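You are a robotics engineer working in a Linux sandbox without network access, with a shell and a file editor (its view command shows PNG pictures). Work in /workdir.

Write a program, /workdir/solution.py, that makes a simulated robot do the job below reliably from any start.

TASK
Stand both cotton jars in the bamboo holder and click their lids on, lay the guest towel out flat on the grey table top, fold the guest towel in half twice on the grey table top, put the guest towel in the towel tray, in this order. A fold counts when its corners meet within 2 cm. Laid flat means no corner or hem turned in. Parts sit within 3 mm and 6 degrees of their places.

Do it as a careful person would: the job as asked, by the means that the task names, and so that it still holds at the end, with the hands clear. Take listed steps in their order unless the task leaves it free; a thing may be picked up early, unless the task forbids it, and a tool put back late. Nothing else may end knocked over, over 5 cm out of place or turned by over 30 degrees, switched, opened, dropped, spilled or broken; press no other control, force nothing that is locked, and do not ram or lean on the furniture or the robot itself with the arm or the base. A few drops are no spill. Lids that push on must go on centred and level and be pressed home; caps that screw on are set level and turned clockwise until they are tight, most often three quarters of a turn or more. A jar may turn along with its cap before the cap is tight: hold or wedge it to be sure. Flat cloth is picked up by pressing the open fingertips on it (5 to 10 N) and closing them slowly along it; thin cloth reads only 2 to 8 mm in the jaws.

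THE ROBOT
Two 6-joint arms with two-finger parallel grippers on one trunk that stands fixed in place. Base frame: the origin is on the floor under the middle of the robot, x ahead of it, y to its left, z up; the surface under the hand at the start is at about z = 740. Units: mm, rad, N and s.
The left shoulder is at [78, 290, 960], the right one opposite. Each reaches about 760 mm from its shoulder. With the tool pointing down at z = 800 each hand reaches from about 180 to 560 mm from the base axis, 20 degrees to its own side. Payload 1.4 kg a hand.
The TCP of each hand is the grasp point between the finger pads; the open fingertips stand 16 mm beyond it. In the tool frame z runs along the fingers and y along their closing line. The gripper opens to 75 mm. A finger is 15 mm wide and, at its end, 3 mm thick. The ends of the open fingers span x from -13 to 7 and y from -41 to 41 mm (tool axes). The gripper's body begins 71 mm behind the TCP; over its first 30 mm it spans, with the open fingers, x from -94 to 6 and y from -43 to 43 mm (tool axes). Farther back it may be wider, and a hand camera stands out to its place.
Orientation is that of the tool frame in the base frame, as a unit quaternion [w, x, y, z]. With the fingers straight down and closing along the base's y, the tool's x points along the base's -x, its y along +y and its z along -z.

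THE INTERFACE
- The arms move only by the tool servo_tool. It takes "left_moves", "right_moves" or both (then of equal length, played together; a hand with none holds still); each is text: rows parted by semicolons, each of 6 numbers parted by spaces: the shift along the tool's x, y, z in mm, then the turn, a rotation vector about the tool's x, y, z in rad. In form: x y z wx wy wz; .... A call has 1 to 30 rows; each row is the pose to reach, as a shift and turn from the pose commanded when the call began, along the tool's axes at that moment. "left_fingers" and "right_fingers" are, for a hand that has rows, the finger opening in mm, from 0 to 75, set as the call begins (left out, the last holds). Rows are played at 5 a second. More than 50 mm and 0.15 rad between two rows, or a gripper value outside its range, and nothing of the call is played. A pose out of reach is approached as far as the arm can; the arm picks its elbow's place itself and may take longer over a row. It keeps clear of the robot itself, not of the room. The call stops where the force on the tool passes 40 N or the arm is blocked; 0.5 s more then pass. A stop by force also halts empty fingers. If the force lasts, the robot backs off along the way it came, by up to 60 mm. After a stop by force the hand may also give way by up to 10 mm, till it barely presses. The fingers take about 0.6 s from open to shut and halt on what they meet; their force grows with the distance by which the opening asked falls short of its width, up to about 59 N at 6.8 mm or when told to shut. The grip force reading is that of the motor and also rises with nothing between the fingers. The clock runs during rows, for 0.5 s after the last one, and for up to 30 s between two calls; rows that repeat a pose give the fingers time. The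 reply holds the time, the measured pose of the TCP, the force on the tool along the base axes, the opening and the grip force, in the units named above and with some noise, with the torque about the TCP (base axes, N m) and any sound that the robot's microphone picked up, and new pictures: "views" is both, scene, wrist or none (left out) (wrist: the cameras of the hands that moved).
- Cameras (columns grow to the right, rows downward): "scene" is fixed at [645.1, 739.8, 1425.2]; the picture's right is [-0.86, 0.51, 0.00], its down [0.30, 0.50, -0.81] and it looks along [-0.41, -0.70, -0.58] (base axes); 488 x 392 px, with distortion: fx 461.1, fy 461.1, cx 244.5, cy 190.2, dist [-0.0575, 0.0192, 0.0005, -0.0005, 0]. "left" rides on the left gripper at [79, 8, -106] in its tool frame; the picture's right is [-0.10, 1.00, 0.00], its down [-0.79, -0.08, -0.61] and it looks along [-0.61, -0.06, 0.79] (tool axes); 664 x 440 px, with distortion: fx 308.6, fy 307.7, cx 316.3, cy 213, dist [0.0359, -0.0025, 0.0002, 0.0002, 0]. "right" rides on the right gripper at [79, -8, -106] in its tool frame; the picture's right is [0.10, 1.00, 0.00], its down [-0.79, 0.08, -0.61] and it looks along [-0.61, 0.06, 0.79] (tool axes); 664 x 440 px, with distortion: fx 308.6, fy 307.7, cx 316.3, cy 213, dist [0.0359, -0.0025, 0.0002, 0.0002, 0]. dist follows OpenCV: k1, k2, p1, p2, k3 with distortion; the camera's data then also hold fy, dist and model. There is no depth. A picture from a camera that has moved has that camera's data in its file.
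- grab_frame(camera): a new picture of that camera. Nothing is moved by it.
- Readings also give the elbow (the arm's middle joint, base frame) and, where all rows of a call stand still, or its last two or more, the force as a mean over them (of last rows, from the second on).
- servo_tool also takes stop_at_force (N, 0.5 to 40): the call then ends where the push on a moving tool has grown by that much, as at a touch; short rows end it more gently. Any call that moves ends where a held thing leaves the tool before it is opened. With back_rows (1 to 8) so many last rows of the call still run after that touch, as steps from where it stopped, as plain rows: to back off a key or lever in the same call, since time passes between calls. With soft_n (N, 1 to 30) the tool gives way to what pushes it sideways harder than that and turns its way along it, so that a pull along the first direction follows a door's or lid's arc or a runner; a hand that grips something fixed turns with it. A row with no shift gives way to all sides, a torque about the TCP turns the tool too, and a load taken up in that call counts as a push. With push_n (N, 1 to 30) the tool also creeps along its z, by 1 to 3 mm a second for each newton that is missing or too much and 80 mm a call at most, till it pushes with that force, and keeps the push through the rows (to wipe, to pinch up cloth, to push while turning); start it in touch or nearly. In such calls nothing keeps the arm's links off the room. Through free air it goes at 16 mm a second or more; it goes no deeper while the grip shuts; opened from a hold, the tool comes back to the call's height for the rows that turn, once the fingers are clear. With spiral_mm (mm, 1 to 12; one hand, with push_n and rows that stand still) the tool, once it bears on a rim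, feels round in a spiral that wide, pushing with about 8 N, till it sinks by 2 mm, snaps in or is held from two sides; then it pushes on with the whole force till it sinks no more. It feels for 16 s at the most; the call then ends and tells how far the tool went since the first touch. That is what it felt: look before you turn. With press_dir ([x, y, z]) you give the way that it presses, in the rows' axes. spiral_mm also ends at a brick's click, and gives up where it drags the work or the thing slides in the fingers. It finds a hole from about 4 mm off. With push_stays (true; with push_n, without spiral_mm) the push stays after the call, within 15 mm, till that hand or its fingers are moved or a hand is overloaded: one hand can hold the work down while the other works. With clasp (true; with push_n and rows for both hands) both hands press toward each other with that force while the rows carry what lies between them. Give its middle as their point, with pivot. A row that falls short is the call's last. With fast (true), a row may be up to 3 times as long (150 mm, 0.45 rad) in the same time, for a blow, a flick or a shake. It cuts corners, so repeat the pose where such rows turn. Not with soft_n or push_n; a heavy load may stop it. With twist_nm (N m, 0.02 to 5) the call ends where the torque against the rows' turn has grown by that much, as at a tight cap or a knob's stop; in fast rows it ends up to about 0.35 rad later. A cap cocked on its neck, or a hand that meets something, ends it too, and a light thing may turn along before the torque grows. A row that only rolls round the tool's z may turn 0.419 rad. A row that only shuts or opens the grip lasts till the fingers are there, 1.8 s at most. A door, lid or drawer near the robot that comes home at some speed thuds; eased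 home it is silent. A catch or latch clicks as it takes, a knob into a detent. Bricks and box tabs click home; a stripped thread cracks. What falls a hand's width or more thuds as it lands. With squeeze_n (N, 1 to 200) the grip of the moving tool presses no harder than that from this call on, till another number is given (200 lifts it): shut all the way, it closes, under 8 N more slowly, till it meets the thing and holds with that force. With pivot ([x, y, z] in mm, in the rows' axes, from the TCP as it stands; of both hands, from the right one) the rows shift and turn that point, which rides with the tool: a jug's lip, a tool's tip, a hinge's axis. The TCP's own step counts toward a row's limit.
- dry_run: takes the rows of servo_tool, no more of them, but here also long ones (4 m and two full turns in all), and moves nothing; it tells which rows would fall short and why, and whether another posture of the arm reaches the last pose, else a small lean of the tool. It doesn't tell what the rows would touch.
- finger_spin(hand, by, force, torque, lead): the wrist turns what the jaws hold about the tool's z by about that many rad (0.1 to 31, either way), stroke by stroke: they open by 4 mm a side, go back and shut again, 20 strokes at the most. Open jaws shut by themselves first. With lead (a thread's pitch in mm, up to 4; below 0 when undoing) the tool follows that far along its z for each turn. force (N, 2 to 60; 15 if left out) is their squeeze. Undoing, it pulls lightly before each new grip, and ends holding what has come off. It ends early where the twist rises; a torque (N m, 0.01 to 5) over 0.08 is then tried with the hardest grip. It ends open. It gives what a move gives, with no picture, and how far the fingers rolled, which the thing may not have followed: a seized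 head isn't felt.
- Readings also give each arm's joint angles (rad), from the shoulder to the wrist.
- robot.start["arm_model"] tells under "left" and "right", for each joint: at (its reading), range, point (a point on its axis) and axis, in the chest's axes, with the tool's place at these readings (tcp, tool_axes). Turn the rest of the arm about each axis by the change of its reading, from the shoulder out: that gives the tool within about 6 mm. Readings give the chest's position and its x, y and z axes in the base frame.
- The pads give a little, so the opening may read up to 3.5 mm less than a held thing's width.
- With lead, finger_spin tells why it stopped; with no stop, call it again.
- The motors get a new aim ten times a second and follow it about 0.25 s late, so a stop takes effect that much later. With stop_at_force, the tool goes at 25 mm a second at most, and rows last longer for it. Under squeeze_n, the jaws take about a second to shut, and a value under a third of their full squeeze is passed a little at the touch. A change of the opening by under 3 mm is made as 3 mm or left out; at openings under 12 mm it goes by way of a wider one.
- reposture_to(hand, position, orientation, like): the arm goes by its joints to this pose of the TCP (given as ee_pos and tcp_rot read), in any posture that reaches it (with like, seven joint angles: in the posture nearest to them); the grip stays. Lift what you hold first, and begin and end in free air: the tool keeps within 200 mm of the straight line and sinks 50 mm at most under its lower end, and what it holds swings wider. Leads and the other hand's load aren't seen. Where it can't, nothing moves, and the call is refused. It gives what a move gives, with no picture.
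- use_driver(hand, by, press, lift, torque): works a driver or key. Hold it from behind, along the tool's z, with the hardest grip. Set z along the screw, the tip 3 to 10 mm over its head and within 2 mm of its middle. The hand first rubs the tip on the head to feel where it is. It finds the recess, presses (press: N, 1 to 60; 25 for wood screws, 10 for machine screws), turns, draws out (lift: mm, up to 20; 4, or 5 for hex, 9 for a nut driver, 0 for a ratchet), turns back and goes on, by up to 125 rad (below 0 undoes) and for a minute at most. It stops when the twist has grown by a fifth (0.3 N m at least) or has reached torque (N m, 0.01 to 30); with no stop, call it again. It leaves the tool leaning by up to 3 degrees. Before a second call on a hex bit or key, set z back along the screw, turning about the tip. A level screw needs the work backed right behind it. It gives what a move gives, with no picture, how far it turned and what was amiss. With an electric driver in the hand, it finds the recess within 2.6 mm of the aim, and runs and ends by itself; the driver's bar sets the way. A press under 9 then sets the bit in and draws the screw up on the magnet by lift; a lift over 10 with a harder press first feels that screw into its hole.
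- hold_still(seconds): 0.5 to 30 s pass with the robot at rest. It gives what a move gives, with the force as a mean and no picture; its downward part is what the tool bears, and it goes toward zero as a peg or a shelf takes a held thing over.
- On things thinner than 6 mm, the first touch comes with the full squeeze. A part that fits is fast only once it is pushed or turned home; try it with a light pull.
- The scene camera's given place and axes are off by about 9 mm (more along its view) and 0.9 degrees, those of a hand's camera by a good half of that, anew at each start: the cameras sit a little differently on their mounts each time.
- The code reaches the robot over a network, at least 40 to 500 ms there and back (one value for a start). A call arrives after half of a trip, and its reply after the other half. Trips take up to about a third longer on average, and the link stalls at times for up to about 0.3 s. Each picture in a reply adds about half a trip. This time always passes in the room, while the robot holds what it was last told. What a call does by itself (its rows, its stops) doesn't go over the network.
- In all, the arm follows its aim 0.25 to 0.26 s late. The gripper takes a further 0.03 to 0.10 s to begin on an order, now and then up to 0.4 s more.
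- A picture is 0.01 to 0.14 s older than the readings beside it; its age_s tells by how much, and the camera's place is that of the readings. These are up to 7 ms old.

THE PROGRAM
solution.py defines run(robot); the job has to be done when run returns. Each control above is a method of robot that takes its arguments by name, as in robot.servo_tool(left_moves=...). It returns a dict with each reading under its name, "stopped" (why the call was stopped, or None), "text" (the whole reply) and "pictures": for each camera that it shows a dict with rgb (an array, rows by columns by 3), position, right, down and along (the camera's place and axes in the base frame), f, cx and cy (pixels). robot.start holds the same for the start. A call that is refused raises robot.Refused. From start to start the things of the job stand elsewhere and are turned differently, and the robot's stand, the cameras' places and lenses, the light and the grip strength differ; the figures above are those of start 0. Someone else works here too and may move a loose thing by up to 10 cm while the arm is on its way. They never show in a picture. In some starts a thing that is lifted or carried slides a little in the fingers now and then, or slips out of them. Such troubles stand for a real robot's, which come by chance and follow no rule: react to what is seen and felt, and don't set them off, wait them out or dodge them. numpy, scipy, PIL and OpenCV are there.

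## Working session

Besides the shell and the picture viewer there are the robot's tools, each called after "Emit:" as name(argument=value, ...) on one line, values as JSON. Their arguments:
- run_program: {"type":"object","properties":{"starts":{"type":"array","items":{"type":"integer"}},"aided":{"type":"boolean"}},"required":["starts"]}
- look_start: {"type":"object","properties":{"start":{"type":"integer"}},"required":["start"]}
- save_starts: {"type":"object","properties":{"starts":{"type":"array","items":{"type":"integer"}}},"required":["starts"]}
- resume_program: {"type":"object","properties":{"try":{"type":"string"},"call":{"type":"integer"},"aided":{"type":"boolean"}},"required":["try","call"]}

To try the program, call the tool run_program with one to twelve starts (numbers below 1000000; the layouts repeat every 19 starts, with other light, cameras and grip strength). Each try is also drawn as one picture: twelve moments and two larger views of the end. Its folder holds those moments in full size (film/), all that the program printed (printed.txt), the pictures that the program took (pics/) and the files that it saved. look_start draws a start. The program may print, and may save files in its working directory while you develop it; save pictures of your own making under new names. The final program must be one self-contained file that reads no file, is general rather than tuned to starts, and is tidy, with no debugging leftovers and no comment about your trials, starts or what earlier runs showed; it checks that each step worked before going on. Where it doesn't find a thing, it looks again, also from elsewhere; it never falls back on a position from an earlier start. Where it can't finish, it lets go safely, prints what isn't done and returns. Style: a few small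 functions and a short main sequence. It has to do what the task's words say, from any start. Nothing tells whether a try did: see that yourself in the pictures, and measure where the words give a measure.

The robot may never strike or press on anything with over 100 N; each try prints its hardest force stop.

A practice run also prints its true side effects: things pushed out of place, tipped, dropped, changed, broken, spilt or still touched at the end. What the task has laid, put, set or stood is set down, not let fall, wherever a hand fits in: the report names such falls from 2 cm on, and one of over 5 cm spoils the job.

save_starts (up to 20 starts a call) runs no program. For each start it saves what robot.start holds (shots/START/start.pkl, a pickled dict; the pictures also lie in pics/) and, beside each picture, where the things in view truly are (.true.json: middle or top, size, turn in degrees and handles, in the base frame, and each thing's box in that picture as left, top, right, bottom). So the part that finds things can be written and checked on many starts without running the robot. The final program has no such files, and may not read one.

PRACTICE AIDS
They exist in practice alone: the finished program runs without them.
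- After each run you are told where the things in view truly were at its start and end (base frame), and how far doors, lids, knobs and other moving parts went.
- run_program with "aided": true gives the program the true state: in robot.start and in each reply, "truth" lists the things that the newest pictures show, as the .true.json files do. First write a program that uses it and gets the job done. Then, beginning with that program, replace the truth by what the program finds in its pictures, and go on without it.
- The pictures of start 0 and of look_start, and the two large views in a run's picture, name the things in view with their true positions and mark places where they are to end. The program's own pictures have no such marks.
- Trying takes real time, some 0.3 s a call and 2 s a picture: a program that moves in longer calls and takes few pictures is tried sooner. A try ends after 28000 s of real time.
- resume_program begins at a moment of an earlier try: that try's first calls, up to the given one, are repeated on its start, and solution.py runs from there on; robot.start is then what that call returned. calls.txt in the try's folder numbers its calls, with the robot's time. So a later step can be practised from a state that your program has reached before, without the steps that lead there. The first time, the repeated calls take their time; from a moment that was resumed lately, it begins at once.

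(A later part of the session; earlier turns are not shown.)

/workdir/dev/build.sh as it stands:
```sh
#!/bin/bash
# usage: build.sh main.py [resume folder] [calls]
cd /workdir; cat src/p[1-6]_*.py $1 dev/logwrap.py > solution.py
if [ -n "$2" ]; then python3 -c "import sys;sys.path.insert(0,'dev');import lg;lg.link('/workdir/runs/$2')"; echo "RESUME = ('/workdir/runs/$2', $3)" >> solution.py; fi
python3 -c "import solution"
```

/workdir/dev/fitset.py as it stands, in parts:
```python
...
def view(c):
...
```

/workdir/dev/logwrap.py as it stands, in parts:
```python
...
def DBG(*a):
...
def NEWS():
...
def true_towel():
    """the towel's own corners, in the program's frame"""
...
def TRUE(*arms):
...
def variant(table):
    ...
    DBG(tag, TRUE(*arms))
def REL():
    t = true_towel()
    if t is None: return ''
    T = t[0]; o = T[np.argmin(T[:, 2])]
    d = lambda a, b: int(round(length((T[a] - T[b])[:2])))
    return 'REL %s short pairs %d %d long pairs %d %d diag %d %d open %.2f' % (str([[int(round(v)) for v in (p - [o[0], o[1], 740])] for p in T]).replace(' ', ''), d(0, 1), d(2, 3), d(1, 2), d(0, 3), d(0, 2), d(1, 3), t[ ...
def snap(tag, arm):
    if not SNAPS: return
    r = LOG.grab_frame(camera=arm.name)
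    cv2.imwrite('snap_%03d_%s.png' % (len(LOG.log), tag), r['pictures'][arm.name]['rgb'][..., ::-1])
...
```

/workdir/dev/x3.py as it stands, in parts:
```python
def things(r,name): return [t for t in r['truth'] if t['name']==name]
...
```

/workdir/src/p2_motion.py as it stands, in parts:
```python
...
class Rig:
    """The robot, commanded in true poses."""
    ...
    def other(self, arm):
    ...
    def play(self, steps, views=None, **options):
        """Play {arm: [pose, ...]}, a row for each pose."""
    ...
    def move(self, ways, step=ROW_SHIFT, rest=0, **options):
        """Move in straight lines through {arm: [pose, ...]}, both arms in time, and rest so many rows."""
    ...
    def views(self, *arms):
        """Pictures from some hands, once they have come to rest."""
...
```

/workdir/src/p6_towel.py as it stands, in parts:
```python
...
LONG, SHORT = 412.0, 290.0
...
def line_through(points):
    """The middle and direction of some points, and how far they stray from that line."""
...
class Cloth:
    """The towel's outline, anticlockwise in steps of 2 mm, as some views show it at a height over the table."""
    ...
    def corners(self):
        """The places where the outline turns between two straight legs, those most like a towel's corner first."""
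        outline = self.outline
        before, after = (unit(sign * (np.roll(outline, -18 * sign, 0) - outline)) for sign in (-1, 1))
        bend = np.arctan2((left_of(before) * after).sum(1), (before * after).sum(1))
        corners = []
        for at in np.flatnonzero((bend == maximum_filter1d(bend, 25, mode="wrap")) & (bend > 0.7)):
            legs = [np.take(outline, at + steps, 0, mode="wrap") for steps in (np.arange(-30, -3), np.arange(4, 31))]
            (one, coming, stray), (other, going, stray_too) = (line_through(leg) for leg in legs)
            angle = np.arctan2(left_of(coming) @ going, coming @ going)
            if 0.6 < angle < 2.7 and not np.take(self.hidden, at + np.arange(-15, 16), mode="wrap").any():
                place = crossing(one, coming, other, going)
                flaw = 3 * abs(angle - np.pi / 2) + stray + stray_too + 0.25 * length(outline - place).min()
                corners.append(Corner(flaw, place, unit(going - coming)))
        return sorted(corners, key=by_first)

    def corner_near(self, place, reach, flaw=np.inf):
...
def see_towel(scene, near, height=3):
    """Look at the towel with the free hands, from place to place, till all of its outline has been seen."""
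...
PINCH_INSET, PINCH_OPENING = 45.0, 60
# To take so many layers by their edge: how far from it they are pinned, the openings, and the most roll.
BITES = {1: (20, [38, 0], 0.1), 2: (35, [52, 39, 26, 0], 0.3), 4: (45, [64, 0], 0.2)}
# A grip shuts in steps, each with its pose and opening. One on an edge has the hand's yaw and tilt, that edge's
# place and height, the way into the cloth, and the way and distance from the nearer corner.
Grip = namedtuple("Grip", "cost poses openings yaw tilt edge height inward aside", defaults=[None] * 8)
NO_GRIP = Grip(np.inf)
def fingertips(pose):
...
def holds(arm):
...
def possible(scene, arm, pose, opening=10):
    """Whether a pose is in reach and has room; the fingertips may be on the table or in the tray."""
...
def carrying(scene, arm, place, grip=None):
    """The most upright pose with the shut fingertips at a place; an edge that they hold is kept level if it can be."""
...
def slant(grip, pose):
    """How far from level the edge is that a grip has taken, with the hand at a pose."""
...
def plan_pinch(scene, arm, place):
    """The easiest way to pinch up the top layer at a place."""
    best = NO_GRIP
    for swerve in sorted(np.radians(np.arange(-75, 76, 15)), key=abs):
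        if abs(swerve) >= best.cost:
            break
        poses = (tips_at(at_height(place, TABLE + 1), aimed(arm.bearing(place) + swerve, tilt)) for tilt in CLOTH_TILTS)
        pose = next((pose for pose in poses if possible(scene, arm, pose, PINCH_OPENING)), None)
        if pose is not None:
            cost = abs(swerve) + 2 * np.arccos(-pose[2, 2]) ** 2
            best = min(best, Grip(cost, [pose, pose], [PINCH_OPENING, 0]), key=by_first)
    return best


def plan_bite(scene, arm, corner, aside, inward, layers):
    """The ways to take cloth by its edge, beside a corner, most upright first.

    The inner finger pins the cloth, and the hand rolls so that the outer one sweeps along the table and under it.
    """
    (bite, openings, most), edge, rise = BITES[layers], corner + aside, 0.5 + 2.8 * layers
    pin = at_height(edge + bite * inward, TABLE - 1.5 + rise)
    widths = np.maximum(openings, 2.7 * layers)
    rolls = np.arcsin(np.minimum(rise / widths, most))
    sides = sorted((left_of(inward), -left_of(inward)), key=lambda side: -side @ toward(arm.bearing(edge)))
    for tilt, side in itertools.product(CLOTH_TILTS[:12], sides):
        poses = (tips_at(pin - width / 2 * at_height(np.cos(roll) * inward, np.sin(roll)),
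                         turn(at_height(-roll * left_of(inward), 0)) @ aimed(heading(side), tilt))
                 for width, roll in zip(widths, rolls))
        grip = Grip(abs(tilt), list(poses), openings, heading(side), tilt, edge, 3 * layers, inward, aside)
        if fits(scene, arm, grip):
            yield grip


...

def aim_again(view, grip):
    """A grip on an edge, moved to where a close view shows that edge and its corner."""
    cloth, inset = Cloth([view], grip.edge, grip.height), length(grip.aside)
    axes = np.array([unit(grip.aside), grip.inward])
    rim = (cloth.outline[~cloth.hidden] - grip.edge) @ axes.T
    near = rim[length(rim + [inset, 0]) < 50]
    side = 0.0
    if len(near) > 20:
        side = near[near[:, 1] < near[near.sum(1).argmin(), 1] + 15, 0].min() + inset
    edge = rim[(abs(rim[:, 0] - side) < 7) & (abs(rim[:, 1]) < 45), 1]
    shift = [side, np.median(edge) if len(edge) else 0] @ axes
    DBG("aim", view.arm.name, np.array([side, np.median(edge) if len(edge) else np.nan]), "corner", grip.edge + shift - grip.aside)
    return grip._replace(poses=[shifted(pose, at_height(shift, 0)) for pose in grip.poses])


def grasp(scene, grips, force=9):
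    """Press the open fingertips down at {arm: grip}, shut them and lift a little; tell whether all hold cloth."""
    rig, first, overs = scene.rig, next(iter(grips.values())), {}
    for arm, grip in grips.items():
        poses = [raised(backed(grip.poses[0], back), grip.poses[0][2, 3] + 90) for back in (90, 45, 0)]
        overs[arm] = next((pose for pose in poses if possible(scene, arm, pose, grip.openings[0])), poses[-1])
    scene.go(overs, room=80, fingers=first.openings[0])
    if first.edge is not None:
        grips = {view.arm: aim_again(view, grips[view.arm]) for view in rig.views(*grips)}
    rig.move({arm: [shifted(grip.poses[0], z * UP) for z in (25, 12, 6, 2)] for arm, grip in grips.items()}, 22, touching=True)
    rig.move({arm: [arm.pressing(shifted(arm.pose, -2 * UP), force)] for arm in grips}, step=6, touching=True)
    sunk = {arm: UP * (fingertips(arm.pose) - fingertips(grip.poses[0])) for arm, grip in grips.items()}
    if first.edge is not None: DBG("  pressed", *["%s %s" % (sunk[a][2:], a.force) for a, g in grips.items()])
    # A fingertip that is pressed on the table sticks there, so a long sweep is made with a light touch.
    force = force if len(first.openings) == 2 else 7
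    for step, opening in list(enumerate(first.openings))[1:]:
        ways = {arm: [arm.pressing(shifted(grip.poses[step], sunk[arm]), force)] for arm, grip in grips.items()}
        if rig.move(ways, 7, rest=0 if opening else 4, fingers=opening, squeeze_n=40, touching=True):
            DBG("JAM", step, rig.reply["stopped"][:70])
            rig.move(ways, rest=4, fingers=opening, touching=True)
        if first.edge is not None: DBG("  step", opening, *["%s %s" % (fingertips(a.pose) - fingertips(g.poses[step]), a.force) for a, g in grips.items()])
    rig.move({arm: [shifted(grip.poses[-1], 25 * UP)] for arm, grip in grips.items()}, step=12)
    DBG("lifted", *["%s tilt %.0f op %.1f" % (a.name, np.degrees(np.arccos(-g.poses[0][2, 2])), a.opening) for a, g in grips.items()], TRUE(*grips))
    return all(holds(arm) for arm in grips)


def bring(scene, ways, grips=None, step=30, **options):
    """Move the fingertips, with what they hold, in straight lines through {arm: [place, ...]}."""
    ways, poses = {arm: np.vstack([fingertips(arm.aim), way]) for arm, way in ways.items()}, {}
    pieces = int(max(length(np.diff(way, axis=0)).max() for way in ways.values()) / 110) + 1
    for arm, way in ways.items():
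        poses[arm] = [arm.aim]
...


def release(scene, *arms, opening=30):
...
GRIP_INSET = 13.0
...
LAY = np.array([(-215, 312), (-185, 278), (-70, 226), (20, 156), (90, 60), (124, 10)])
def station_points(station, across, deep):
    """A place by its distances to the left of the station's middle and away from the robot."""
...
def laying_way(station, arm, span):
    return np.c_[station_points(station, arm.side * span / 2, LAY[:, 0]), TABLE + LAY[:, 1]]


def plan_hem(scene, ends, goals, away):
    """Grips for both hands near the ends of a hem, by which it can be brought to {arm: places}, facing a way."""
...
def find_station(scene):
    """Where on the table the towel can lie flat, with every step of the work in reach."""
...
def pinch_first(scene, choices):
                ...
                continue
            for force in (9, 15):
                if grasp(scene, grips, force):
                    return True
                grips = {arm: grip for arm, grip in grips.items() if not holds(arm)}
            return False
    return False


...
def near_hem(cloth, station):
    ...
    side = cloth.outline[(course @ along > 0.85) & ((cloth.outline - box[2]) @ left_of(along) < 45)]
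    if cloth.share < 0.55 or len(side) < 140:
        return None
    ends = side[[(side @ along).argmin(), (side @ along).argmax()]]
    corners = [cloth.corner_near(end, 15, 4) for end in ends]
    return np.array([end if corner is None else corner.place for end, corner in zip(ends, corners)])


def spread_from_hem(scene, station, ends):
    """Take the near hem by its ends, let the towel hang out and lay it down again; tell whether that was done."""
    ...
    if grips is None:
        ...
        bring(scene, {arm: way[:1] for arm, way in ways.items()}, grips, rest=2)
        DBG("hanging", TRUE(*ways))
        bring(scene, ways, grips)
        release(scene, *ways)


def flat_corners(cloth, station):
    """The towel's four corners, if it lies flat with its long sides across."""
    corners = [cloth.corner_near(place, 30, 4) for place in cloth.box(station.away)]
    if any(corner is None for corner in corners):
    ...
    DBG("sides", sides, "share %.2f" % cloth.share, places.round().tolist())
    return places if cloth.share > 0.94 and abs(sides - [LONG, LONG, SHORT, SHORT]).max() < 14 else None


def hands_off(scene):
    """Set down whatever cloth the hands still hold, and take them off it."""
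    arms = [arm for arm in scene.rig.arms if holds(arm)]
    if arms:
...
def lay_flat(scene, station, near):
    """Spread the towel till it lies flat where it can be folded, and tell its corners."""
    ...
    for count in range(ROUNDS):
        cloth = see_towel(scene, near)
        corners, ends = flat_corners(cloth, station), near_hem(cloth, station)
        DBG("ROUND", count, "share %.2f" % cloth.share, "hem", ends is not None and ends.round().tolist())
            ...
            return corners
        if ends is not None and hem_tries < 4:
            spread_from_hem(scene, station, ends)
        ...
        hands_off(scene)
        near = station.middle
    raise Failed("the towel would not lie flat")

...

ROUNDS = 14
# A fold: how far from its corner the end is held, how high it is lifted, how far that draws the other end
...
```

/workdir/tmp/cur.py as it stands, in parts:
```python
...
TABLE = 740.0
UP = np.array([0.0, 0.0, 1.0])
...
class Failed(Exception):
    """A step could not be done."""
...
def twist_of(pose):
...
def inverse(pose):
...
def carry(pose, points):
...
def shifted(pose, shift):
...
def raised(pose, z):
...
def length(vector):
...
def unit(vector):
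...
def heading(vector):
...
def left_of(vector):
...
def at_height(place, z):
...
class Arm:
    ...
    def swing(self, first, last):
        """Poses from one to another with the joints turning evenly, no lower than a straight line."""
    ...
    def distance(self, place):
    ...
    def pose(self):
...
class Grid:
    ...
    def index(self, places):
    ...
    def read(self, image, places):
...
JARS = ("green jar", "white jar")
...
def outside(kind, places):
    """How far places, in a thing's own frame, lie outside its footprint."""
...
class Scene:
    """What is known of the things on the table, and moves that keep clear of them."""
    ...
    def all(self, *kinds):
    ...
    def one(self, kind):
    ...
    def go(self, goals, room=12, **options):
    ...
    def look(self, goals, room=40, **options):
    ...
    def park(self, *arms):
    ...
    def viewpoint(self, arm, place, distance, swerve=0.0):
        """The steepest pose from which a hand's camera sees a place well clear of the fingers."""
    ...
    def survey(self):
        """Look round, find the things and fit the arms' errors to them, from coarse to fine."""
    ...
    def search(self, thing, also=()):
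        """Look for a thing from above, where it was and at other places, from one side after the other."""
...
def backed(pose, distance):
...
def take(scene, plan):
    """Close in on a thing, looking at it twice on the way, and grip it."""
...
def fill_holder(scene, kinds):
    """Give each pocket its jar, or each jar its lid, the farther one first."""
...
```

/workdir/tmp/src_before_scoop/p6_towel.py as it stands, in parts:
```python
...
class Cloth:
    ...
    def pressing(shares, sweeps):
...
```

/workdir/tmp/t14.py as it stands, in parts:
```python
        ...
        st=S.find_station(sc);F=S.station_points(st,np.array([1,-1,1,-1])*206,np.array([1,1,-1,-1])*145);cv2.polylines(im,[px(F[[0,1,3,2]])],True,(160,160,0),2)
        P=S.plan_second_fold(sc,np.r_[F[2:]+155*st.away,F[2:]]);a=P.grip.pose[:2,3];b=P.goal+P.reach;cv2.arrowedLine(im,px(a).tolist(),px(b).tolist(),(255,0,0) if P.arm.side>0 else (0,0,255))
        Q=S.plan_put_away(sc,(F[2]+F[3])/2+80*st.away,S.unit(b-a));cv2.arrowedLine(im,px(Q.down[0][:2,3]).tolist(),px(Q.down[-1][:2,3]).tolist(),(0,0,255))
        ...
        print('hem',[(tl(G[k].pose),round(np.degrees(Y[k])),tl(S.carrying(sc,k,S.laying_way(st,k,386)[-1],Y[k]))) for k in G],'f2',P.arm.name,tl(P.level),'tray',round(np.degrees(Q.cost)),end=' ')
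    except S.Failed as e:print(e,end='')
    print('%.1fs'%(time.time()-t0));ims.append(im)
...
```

```bash
cd /workdir; cp -r src tmp/src_ctx9; python3 - <<'E'
import re
p='src/p6_towel.py';s=open(p).read()
def rep(a,b,n=1):
    global s
    assert s.count(a)==n,(a,s.count(a)); s=s.replace(a,b)
# corners: legs of the points that are in sight
rep('''            legs = [np.take(outline, at + steps, 0, mode="wrap") for steps in (np.arange(-30, -3), np.arange(4, 31))]
            (one, coming, stray), (other, going, stray_too) = (line_through(leg) for leg in legs)
            angle = np.arctan2(left_of(coming) @ going, coming @ going)
            if 0.6 < angle < 2.7 and not np.take(self.hidden, at + np.arange(-15, 16), mode="wrap").any():
''','''            if np.take(self.hidden, at + np.arange(-10, 11), mode="wrap").any():
                continue
            legs = (at + np.array([np.arange(-30, -3), np.arange(4, 31)])) % len(outline)
            (one, coming, stray), (other, going, stray_too) = (line_through(outline[leg[~self.hidden[leg]]]) for leg in legs)
            angle = np.arctan2(left_of(coming) @ going, coming @ going)
            if 0.6 < angle < 2.7:
''')
rep('''# To take so many layers by their edge: how far from it they are pinned, the openings, and the most roll.
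BITES = {1: (20, [38, 0], 0.1), 2: (35, [52, 39, 26, 0], 0.3), 4: (45, [64, 0], 0.2)}
''','''# To take so many layers by their edge: how far from it they are pinned, the openings, the most roll, the
# force on the table (a fingertip that is pressed hard sticks, so long sweeps are light), and the edge's height.
BITES = {1: (20, [38, 0], 0.1, 13, 3), 2: (35, [52, 39, 26, 0], 0.3, 7, 14), 4: (45, [62, 49, 36, 23, 0], 0.5, 7, 16)}
''')
rep('''Grip = namedtuple("Grip", "cost poses openings yaw tilt edge height inward aside", defaults=[None] * 8)''',
    '''Grip = namedtuple("Grip", "cost poses openings force yaw tilt edge height inward aside", defaults=[None] * 9)''')
rep("Grip(cost, [pose, pose], [PINCH_OPENING, 0])","Grip(cost, [pose, pose], [PINCH_OPENING, 0], 9)")
rep("(bite, openings, most), edge, rise","(bite, openings, most, force, height), edge, rise")
rep("openings, heading(side), tilt, edge, 3 * layers, inward, aside)","openings, force, heading(side), tilt, edge, height, inward, aside)")
a=s.index("def aim_again");b=s.index("def bring(")
s=s[:a]+'''def aim_again(view, grip):
    """A grip on an edge, moved to where a close view shows that edge and its corner; None if they aren't there."""
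    cloth, inset = Cloth([view], grip.edge, grip.height), length(grip.aside)
    axes = np.array([unit(grip.aside), grip.inward])
    rim = (cloth.outline[~cloth.hidden] - grip.edge) @ axes.T
    near = rim[length(rim + [inset, 0]) < 50]
    side = near[near[:, 1] < near[near.sum(1).argmin(), 1] + 15, 0].min() + inset if len(near) > 20 else 0
    side *= abs(side) < 25
    edge = rim[(abs(rim[:, 0] - side) < 7) & (abs(rim[:, 1]) < 45), 1]
    DBG("aim", view.arm.name, np.array([side, np.median(edge) if len(edge) else np.nan]), "corner", grip.edge - grip.aside)
    if not len(edge):
        return None
    shift = [side, np.median(edge)] @ axes
    return grip._replace(poses=[shifted(pose, at_height(shift, 0)) for pose in grip.poses])


def grasp(scene, grips):
    """Press the open fingertips down at {arm: grip}, shut them and lift a little; tell whether all hold cloth."""
    rig, first, overs = scene.rig, next(iter(grips.values())), {}
    for arm, grip in grips.items():
        poses = [raised(backed(grip.poses[0], back), grip.poses[0][2, 3] + 90) for back in (90, 45, 0)]
        overs[arm] = next((pose for pose in poses if possible(scene, arm, pose, grip.openings[0])), poses[-1])
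    scene.go(overs, room=80, fingers=first.openings[0])
    if first.edge is not None:
        grips = {view.arm: aim_again(view, grips[view.arm]) for view in rig.views(*grips)}
        if any(grip is None for grip in grips.values()):
            return False
    rig.move({arm: [shifted(grip.poses[0], z * UP) for z in (25, 12, 6, 2)] for arm, grip in grips.items()}, 22, touching=True)
    rig.move({arm: [arm.pressing(shifted(arm.pose, -2 * UP), 9)] for arm in grips}, step=6, touching=True)
    sunk = {arm: UP * (fingertips(arm.pose) - fingertips(grip.poses[0])) for arm, grip in grips.items()}
    if first.edge is not None: DBG("  pressed", *["%s %s" % (sunk[a][2:], a.force) for a, g in grips.items()])
    for step, opening in list(enumerate(first.openings))[1:]:
        ways = {arm: [arm.pressing(shifted(grip.poses[step], sunk[arm]), grip.force)] for arm, grip in grips.items()}
        if rig.move(ways, 10 if len(first.openings) == 2 else 7, rest=0 if opening else 4, fingers=opening, squeeze_n=40, touching=True):
            DBG("JAM", step, rig.reply["stopped"][:70])
            rig.move(ways, rest=4, fingers=opening, touching=True)
        if first.edge is not None: DBG("  step", opening, *["%s %s" % (fingertips(a.pose) - fingertips(g.poses[step]), a.force) for a, g in grips.items()])
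    rig.move({arm: [shifted(grip.poses[-1], 25 * UP)] for arm, grip in grips.items()}, step=12)
    DBG("lifted", *["%s tilt %.0f op %.1f" % (a.name, np.degrees(np.arccos(-g.poses[0][2, 2])), a.opening) for a, g in grips.items()], TRUE(*grips))
    return all(holds(arm) for arm in grips)


'''+s[b:]
rep('''            for force in (9, 15):
                if grasp(scene, grips, force):
                    return True
                grips = {arm: grip for arm, grip in grips.items() if not holds(arm)}
            return False
''','''            return grasp(scene, grips) or grasp(scene, {arm: grip._replace(force=15) for arm, grip in grips.items()
                                                        if not holds(arm)})
''')
rep('''    return np.c_[station_points(station, arm.side * span / 2, LAY[:, 0]), TABLE + LAY[:, 1]]
''','''    places = np.maximum(station_points(station, arm.side * span / 2, LAY[:, 0]), [200, -np.inf])
    return np.c_[places, TABLE + LAY[:, 1]]
''')
rep('''    if cloth.share < 0.55 or len(side) < 140:
        return None
    ends = side[[(side @ along).argmin(), (side @ along).argmax()]]
''','''    if cloth.share < 0.55 or len(side) < 140 or np.ptp(side @ along) < 325:
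        return None
    ends = side[[(side @ along).argmin(), (side @ along).argmax()]]
''')
rep('''        DBG("hanging", TRUE(*ways))
''','''        DBG("hanging", HANG(), TRUE(*ways))
        shake(scene.rig)
        DBG("shaken", HANG(), TRUE(*ways), NEWS())
''')
rep('''def spread_from_hem(''','''def shake(rig):
    """Shake out the towel that hangs from both hands."""
    rig.play({arm: [shifted(arm.aim, z * UP) for z in (55, 55, -15, -15, 55, 55, -15, -15, 0, 0, 0)] for arm in rig.arms}, fast=True)


def spread_from_hem(''')
rep("cloth.corner_near(place, 30, 4) for place in cloth.box","cloth.corner_near(place, 30, 4.5) for place in cloth.box")
rep("abs(sides - [LONG, LONG, SHORT, SHORT]).max() < 14 else None","(abs(sides - [LONG, LONG, SHORT, SHORT]) < [20, 20, 14, 14]).all() else None")
rep("hem_tries < 4","hem_tries < 6")
rep('''        cloth = see_towel(scene, near)
        corners, ends''','''        hands_off(scene)
        cloth = see_towel(scene, near); LIMIT()
        corners, ends''')
rep('''        hands_off(scene)
        near = station.middle
''','''        near = station.middle
''')
a=s.index("ROUNDS = 14")
s=s[:a]+'''ROUNDS = 40
# A fold: how far from its corner the end is held, how high it is lifted, how far that draws the other end
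# nearer, and the way down to that end in two stages, each after a look: how far short of it, and how high.
Fold = namedtuple("Fold", "inset top draw stages")
FIRST = Fold(GRIP_INSET, 165, 100, [[(115, 140), (60, 95), (32, 60)], [(10, 30), (0, 14)]])
SECOND = Fold(70, 230, 110, [[(192, 190), (132, 140), (77, 85)], [(42, 50), (22, 24)]])
# The inner layer of the second fold comes out longer, so the first fold sets it back by so much at the end
# that will be lifted, and forward by so much at the other.
SET_BACK, SET_FORWARD = 15, 8
SPINE_INSET = 55
# The hand's way when it lays the folded towel in the tray: how far from the tray's middle, and how high.
TRAY_WAY = np.array([(135, 250), (130, 195), (55, 140), (-20, 60), (-65, 22)])
Move = namedtuple("Move", "cost arm grip goal")


def corner_again(view, place, height):
    """Where a corner is now, as one view shows it near where it should be; None if it isn't there."""
    corner = Cloth([view], place, height).corner_near(place, 60, 6)
    DBG("again", view.arm.name, place, corner and (corner.place - place, round(corner.flaw, 1)))
    return corner and corner.place


def plan_folds(scene, corners):
    """The grips for the first fold, and the way that the second one will go; None if either is out of reach."""
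    away = left_of(unit(corners[3] - corners[2]))
    goals = {arm: [at_height(end - arm.side * GRIP_INSET * left_of(away) + deep * away, TABLE + height)
                   for deep, height in ((0, FIRST.top), (SHORT - FIRST.draw, 14))]
             for arm, end in zip(scene.rig.arms, corners[2:])}
    first = plan_hem(scene, corners[2:], goals, away)
    second = first and plan_second_fold(scene, np.r_[corners[2:] + (SHORT - FIRST.draw) * away, corners[2:] + 40 * away])
    return second and (first, second.grip.inward)


def fold_once(scene, corners):
    """Lift the near hem, which draws the far one nearer, and lay it on that; tell the second fold's way, or None."""
    arms = scene.rig.arms
    grips, onward = plan_folds(scene, corners)
    if not grasp(scene, grips):
        return None
    bring(scene, {arm: [at_height(grip.edge, TABLE + FIRST.top)] for arm, grip in grips.items()}, grips, step=18)
    far = corners[:2] + FIRST.draw * unit(corners[2:] - corners[:2])
    for stage in FIRST.stages:
        DBG("stage", TRUE(*arms))
        far = [corner_again(view, place, 3) for view, place in zip(scene.rig.views(*arms), far)]
        if any(place is None for place in far):
            return None
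        along = unit(far[1] - far[0])
        goals = [end + arm.side * FIRST.inset * along - in_jaws(arm) * left_of(along)
                 + (SET_BACK if arm.side * along @ onward > 0 else SET_FORWARD) * onward for arm, end in zip(arms, far)]
        bring(scene, {arm: [at_height(goal - short * left_of(along), TABLE + height) for short, height in stage]
                      for arm, goal in zip(arms, goals)}, grips, step=15)
    DBG("over", TRUE(*arms))
    brought = all(holds(arm) for arm in arms)
    release(scene, *arms)
    return onward if brought else None


def in_jaws(arm):
    """How much of a hem lies beyond the fingertips; it is more when they hold it doubled."""
    return 8 if arm.opening < 3 else 28


def plan_second_fold(scene, strip, onward=np.zeros(2)):
    """The easiest way to lay one end of a strip, given by its corners with the hems' first, on the other."""
    plans = []
    for start, end in (strip[:2], strip[1::-1]):
        along = unit(end - start)
        across = left_of(along) * np.sign(left_of(along) @ (strip[2] - strip[0]))
        goal = end - SECOND.draw * along
        lift = along @ onward >= 0 and plan_lift(scene, goal - LONG / 2 * along, across, along)
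        for arm in scene.rig.arms if lift else ():
            for grip in itertools.islice(plan_bite(scene, arm, start, SECOND.inset * across, along, 2), 5):
                top, end = (carrying(scene, arm, at_height(place + grip.aside, TABLE + height), grip)
                            for place, height in ((start + 40 * along, SECOND.top), (goal - 22 * along, 24)))
                if top is None or end is None:
                    break
                plans.append(Move(np.arccos(-end[2, 2]) + 2 * slant(grip, end) + lift.cost, arm, grip, goal))
    return min(plans, key=by_first, default=None)


def fold_again(scene, strip, onward):
    """Lay one end of the folded towel on the other; tell whether it got there."""
    plan = plan_second_fold(scene, strip, onward)
    if plan is None:
        DBG("no second fold")
        return False
    rig, (_, arm, grip, goal) = scene.rig, plan
    scene.park(rig.other(arm))
    if not grasp(scene, {arm: grip}):
        return False
    bring(scene, {arm: [at_height(grip.edge + ahead * grip.inward, TABLE + height)
                        for ahead, height in ((25, 100), (40, SECOND.top))]}, {arm: grip}, step=18)
    for stage in SECOND.stages:
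        DBG("stage", arm.opening, TRUE(arm))
        seen = corner_again(rig.views(arm)[0], goal, 14)
        goal = goal if seen is None else seen
        bring(scene, {arm: [at_height(goal + grip.aside - short * grip.inward, TABLE + height)
                            for short, height in stage]}, {arm: grip}, step=15)
    DBG("over", arm.opening, TRUE(arm), 'tilt %.0f' % np.degrees(np.arccos(-arm.pose[2, 2])))
    brought = holds(arm)
    release(scene, arm, opening=34)
    return brought


def neat(cloth, away, size):
    """The corners of the rectangle round the folded towel, if it fills that and has about a size."""
    box = cloth.box(away)
    sides = np.sort(length(box[0] - box[1:3]))[::-1]
    fill = cloth.share * LONG * SHORT / sides.prod()
    DBG("box", box.round().tolist(), sides, "fill %.2f" % fill, REL(away))
    return box if fill > 0.85 and (abs(sides - size) < [22, 17]).all() else None


def fold_twice(scene, station, corners):
    """Fold the flat towel twice, looking at each fold; tell a corner of its spine and the two ways from there."""
    onward = fold_once(scene, corners)
    if onward is None:
        return None
    DBG("FOLD1")
    strip = neat(see_towel(scene, corners[2:].mean(0) + 115 * station.away, 8), station.away, (428, 150))
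    if strip is None or not fold_again(scene, strip, onward):
        return None
    DBG("FOLD2")
    box = neat(see_towel(scene, strip.mean(0), 12), station.away, (212, 152))
    CLOSE(box, onward, station.away)
    if box is None:
        return None
    end = int(onward @ (box[1] - box[0]) < 0)
    return box[end], unit(box[end + 2] - box[end]), unit(box[1 - end] - box[end])


def into_tray(scene, arm, grip):
    """The best way to lay the folded towel in the tray: its cost, the grip as it is turned for that, and the places."""
    tray, ways = scene.one("tray"), []
    for lie in (tray.pose[:2, 1], -tray.pose[:2, 1]):
        turned = grip._replace(yaw=grip.yaw + heading(lie) - heading(grip.inward))
        aside = left_of(lie) * (left_of(grip.inward) @ grip.aside) * (1 - SHORT / 4 / SPINE_INSET)
        places = np.c_[tray.place[:2] + aside + TRAY_WAY[:, :1] * lie, TABLE + TRAY_WAY[:, 1]]
        poses = [carrying(scene, arm, place, turned) for place in places[::2]]
        if all(pose is not None for pose in poses):
            ways.append((np.arccos(-poses[-1][2, 2]) + 2 * slant(grip, poses[-1]), turned, places))
    return min(ways, key=by_first, default=None)


def plan_lift(scene, corner, across, inward):
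    """The hand and grip that take the folded towel by its spine and can lay it in the tray."""
    arm = min(scene.rig.arms, key=lambda arm: arm.distance(scene.one("tray").place))
    for grip in itertools.islice(plan_bite(scene, arm, corner, SPINE_INSET * across, inward, 4), 4):
        way = into_tray(scene, arm, grip)
        if way and carrying(scene, arm, at_height(grip.edge + 80 * inward, TABLE + 250), grip) is not None:
            return Move(grip.cost + way[0], arm, grip, None)
    return None


def put_away(scene, corner, across, inward):
    """Carry the folded towel into the tray; tell whether it lies there, within the rim and still folded."""
    tray = scene.one("tray")
    scene.search(tray)
    plan = plan_lift(scene, corner, across, inward)
    if plan is None:
        DBG("no lift")
        return False
    rig, (_, arm, grip, _) = scene.rig, plan
    scene.park(rig.other(arm))
    if not grasp(scene, {arm: grip}):
        return False
    bring(scene, {arm: [at_height(grip.edge + ahead * inward, TABLE + height)
                        for ahead, height in ((60, 100), (80, 250))]}, {arm: grip}, step=18)
    DBG("hanging", arm.opening, TRUE(arm))
    _, grip, places = into_tray(scene, arm, grip)
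    rig.move({arm: arm.swing(arm.aim, carrying(scene, arm, places[0], grip))}, step=22, rest=4)
    bring(scene, {arm: places[1:]}, {arm: grip}, step=15)
    DBG("down", arm.opening, TRUE(arm))
    release(scene, arm, opening=60)
    DBG("TRAY")
    cloth = see_towel(scene, tray.place[:2], 18)
    beyond = outside("tray", carry(inverse(tray.pose), np.insert(cloth.outline, 2, 0, -1))).max()
    DBG("beyond", beyond)
    return neat(cloth, tray.pose[:2, 0], (212, 152)) is not None and beyond < 0


def do_towel(scene):
    """Flatten and fold the towel and put it in the tray, beginning anew wherever a step comes out wrong."""
    heap = scene.one("towel")
    scene.things.remove(heap)
    near = heap.place[:2]
    for _ in range(8):
        station = find_station(scene)
        spine = fold_twice(scene, station, lay_flat(scene, station, near))
        if spine and put_away(scene, *spine) and ENOUGH():
            return
        near = scene.one("tray").place[:2] if spine else station.middle
    raise Failed("the towel would not fold neatly")
'''
open(p,'w').write(s)

p='dev/logwrap.py';s=open(p).read()
a=s.index("def REL()");b=s.index("def snap(")
s=s[:a]+'''def REL(away=None):
    t = true_towel()
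    if t is None: return ''
    T = t[0]; o = T[np.argmin(T[:, 2])]
    d = lambda a, b: int(round(length((T[a] - T[b])[:2])))
    return 'REL %s short %d %d long %d %d diag %d %d open %.2f' % (str([[int(round(v)) for v in (p - [o[0], o[1], 740])] for p in T]).replace(' ', ''), d(0, 1), d(2, 3), d(1, 2), d(0, 3), d(0, 2), d(1, 3), t[1])
def HANG():
    t = true_towel()
    if t is None: return ''
    T = t[0]; top = np.argsort(-T[:, 2])[:2]
    return 'lengths %s' % [int(length(T[k] - T[k ^ 1])) for k in sorted(top, key=lambda k: -T[k, 1])]
class TimeUp(Exception): pass
BUDGET, AGAIN = 1e9, 0
def LIMIT():
    if time.time() - LOG.t0 > BUDGET: raise TimeUp
def ENOUGH():
    DBG('SUCCESS'); return time.time() - LOG.t0 > AGAIN
def CLOSE(box, onward, away): pass
'''+s[b:]
open(p,'w').write(s)
E
cat > dev/e30.py <<'E'

def run(robot):
    global SCENE, BUDGET, AGAIN, SPINE_INSET
    BUDGET, AGAIN = 1750, 1250
    SPINE_INSET = variant([40, 70])
    rig = Rig(robot)
    SCENE = scene = Scene(rig)
    scene.survey()
    fill_holder(scene, JARS)
    fill_holder(scene, ("lid",))
    DBG("TOWEL")
    do_towel(scene)
    scene.park(*rig.arms)
E
dev/build.sh dev/e30.py; cat dev/mock2.py
```

```text
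"""python3 dev/mock2.py: the towel stage on an ideal robot, with made-up outlines"""
import sys;sys.argv=['x','028_start9','17','0']
exec(open('/workdir/dev/mock.py').read().split('for i in range(int')[0])
import cv2;S=solution
shutil.rmtree('/workdir/tmp/mock',ignore_errors=True);os.mkdir('/workdir/tmp/mock');os.chdir('/workdir/tmp/mock')
R=lambda x0,x1,y0,y1:[(x0,y0),(x1,y0),(x1,y1),(x0,y1)]
states=[[(540,90),(520,-170),(400,-170),(340,-100),(370,0)],[(400,150),(480,-200),(400,-260),(320,-220)],[(570,160),(570,-270),(330,-140),(400,-60),(330,30)],R(320,560,-250,150),R(300,590,-261,151),R(300,455,-261,151),R(300,455,-60,151),R(330,545,-500,-350)]
cur=[None]
see=S.see_towel
def see2(*a,**k):
    cur[0]=states.pop(0) if len(states)>1 else states[0];return see(*a,**k)
S.see_towel=see2
def ev(views,colour,grid,z):
    im=np.full(grid.places.shape[:2],-1,np.float32);P=np.array(cur[0],float)
    if len(views)==1 and P[:,0].max()==590:P[:,0]=np.minimum(P[:,0],455)
    cv2.fillPoly(im,[grid.index(P).round().astype(np.int32)],1);return im
S.evidence=ev
S.Scene.survey=lambda self:(lambda r:(setattr(self,'things',r[1].things+[S.Thing('towel',S.frame([450,-70,740]))]),[setattr(a,'white',np.ones(3)*150) for a in self.rig.arms],setattr(S,'SCENE',self)))(S.restore('028_start9'))
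S.fill_holder=lambda *a:None
S.run(Mock());print(open('dbg.txt').read()[:int(os.environ.get('N',0))]);os.system('cat err.txt 2>/dev/null; cut -c1-70 dbg.txt | grep "ROUND\|FOLD\|TRAY\|no pose\|again\|peak"')
```

```bash
cd /workdir; cat >> dev/logwrap.py <<'E'
def view_from(scene, place, direction, distance=250):
    best = None
    for arm in scene.rig.arms:
        for swerve in np.radians(np.arange(-105, 106, 15)):
            pose = scene.viewpoint(arm, place, distance, swerve)
            if pose is not None:
                off = unit((pose @ arm.mount)[:3, 3] - place)
                score = off @ unit(at_height(direction, 1.6))
                if best is None or score > best[0]: best = score, arm, pose, off
    if best is None: return None
    _, arm, pose, off = best
    scene.park(scene.rig.other(arm))
    v = scene.look({arm: pose}, room=60, fingers=75)[0]
    DBG('CLOSE', arm.name, 'place', place, 'dir', 100 * direction, 'off', 100 * off, 'cam', twist_of(v.camera).round(5).tolist(), TRUE())
    return v
def CLOSE(box, onward, away):
    if box is None: return
    end = int(onward @ (box[1] - box[0]) > 0)
    view_from(SCENE, at_height(box[end], TABLE + 12), unit(unit(box[end] - box[1 - end]) + 0.6 * unit(box[end] - box[end + 2])))
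E
python3 - <<'E'
s=open('/workdir/tmp/t14.py').read()
a=s.index("        P=S.plan_second_fold");b=s.index("    except S.Failed")
s=s[:a]+'''        P=S.plan_second_fold(sc,np.r_[F[2:]+190*st.away,F[2:]+40*st.away]);a=P.grip.edge;b=P.goal+P.grip.aside;cv2.arrowedLine(im,px(a).tolist(),px(b).tolist(),(255,0,0) if P.arm.side>0 else (0,0,255))
        print('f2',P.arm.name,'tilt %.0f cost %.2f'%(np.degrees(P.grip.tilt),P.cost),'to', 'left' if P.grip.inward[1]>0 else 'right',end=' ')
'''+s[b:]
open('/workdir/tmp/t14.py','w').write(s)
E
dev/build.sh dev/e30.py; python3 tmp/t14.py; rm -rf tmp/queue; mkdir tmp/queue; timeout 250 python3 dev/mock2.py 2>&1 | tail -30
```

```text
0 station -5.319040618683042 [ 445. -130.] 0.0 f2 right tilt 24 cost 0.95 to right 1.6s
1 station -8.131914561292195 [ 400. -265.] 0.0 f2 right tilt 0 cost 0.00 to right 1.8s
2 station -2.3400876396285284 [ 415. -130.] 0.0 f2 right tilt 18 cost 0.65 to right 1.4s
3 there is no room on the table to lay the towel out11.2s
4 station 14.518074170842503 [ 430. -130.] 0.0 f2 right tilt 0 cost 0.00 to left 1.7s
5 station -3.536536997685402 [415.  20.] 0.0 f2 left tilt 0 cost 1.64 to right 1.3s
6 station 15.823183136861749 [430. 110.] 0.0 f2 left tilt 24 cost 0.47 to left 1.8s
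7 station -2.847839273731584 [ 415. -130.] 0.0 f2 right tilt 18 cost 0.65 to right 1.5s
8 station -19.701149508313918 [ 430. -400.] 10.0 f2 right tilt 0 cost 0.00 to right 2.2s
9 station 12.269967094511664 [445. -55.] 0.0 f2 right tilt 0 cost 0.00 to left 1.4s
10 station -0.9437837946038986 [430. -25.] 0.0 f2 left tilt 18 cost 1.68 to right 1.3s
11 station 11.766552296197712 [430. -10.] 0.0 f2 right tilt 0 cost 0.16 to left 1.6s
12 station 4.593631401897863 [445.  35.] 0.0 f2 right tilt 12 cost 0.32 to left 1.7s
13 station 8.70839418179984 [ 430. -115.] 0.0 f2 right tilt 0 cost 0.00 to left 2.0s
14 station 17.203437123251103 [430. -85.] 0.0 f2 right tilt 0 cost 0.00 to left 1.8s
15 station -0.0902759888368898 [415.  65.] 0.0 f2 right tilt 12 cost 0.36 to left 1.5s
16 station 1.8408020610782019 [ 430. -235.] 0.0 f2 right tilt 0 cost 0.00 to left 2.2s
17 station 21.653627358568322 [445.  20.] 0.0 f2 right tilt 6 cost 0.28 to left 1.5s
18 station 16.313095267028537 [430. 110.] 0.0 f2 left tilt 24 cost 0.47 to left 1.1s
    ~~~~~~~~^^^^^^^
  File "/workdir/solution.py", line 1974, in do_towel
    if spine and put_away(scene, *spine) and ENOUGH():
                 ~~~~~~~~^^^^^^^^^^^^^^^
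  File "/workdir/solution.py", line 1942, in put_away
    scene.search(tray)
    ~~~~~~~~~~~~^^^^^^
  File "/workdir/solution.py", line 942, in search
    raise Failed("the %s is not to be found" % thing.kind)
solution.Failed: the tray is not to be found
[2] ROUND 0 share 0.30 hem False
[22] no pose right [ 569.  -308.6  750. ]
[27] ROUND 1 share 0.55 hem False
[27] peak [329.1  28.9] 1.5 shows 0.010
[27] peak [ 328.9 -138.8] 1.7 shows 0.010
[39] no pose right [ 569.  -303.1  750. ]
[44] ROUND 2 share 0.80 hem [[321.0, 149.0], [321.0, -251.0]]
[57] ROUND 3 share 0.99 hem [[301.0, 151.0], [301.0, -261.0]]
[65] again left [489. 151.] (array([-34.,   0.]), np.float64(0.4))
[65] again right [ 489. -261.] (array([-34.,   0.]), np.float64(0.5))
[67] again left [455. 151.] (array([-0.,  0.]), np.float64(0.4))
[67] again right [ 455. -261.] (array([-0.,  0.]), np.float64(0.5))
[70] FOLD1
[83] again right [454.  41.] None
[85] again right [454.  41.] None
[88] FOLD2
variant 0 40
Failed('the tray is not to be found') ['do_towel', 'put_away', 'search']
calls 101 clock 475.1 real 6
```

View /workdir/tmp/v.png

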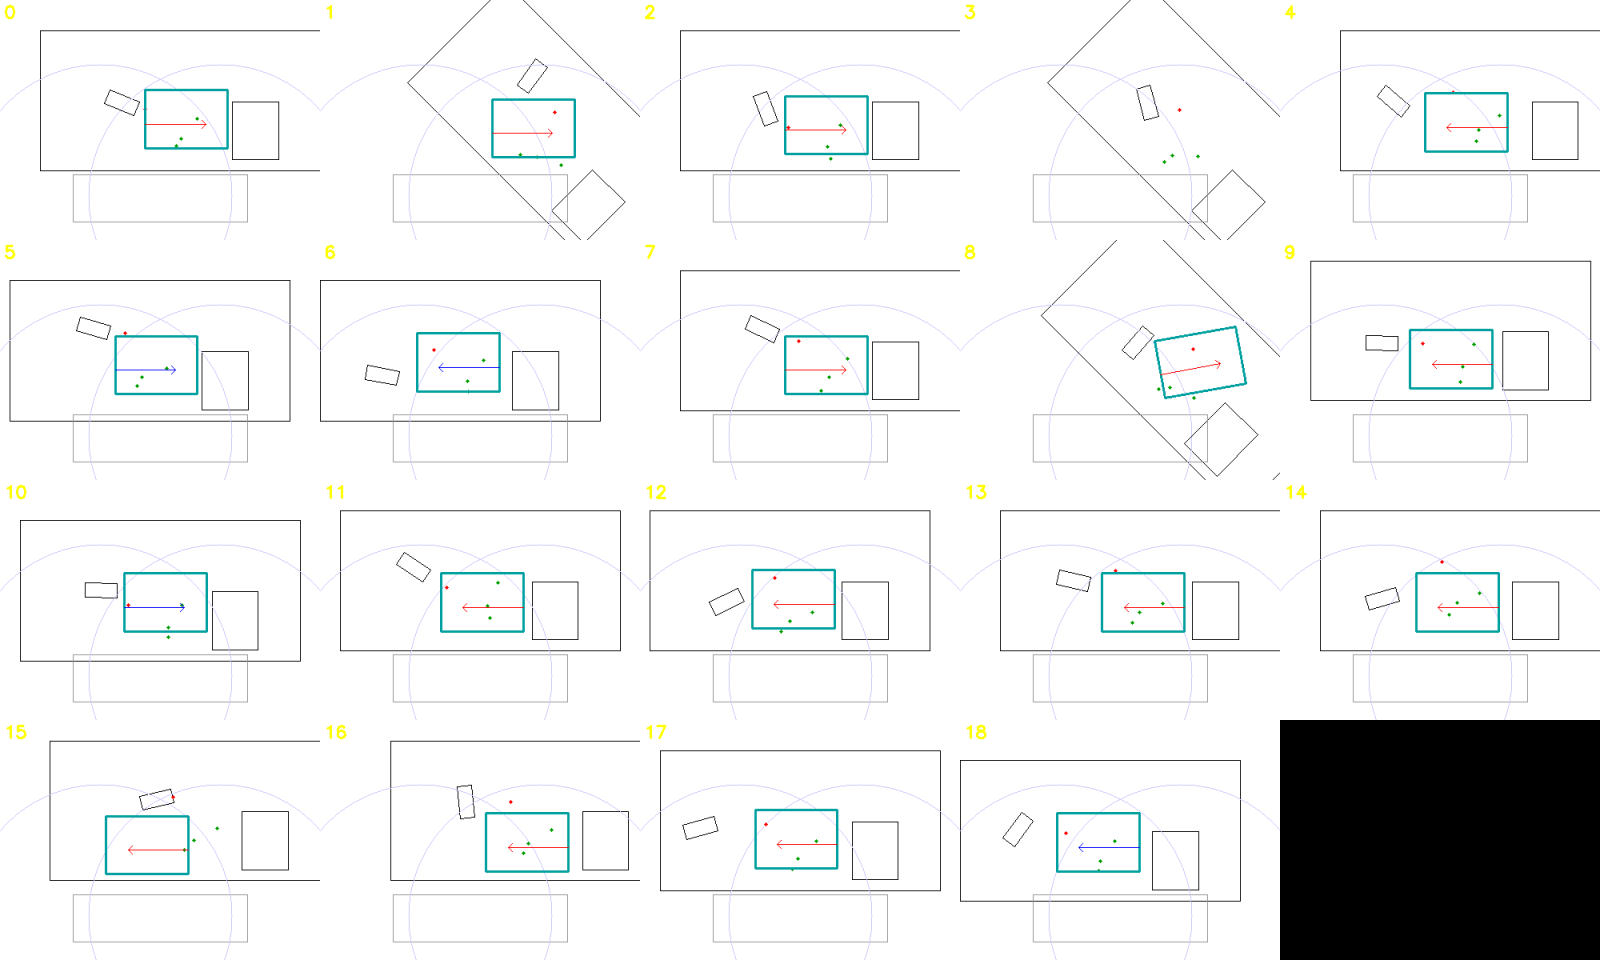

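```bash
cd /workdir; rm -rf tmp/queue; mkdir tmp/queue; dev/build.sh dev/e30.py
```

```text
(no output)
```

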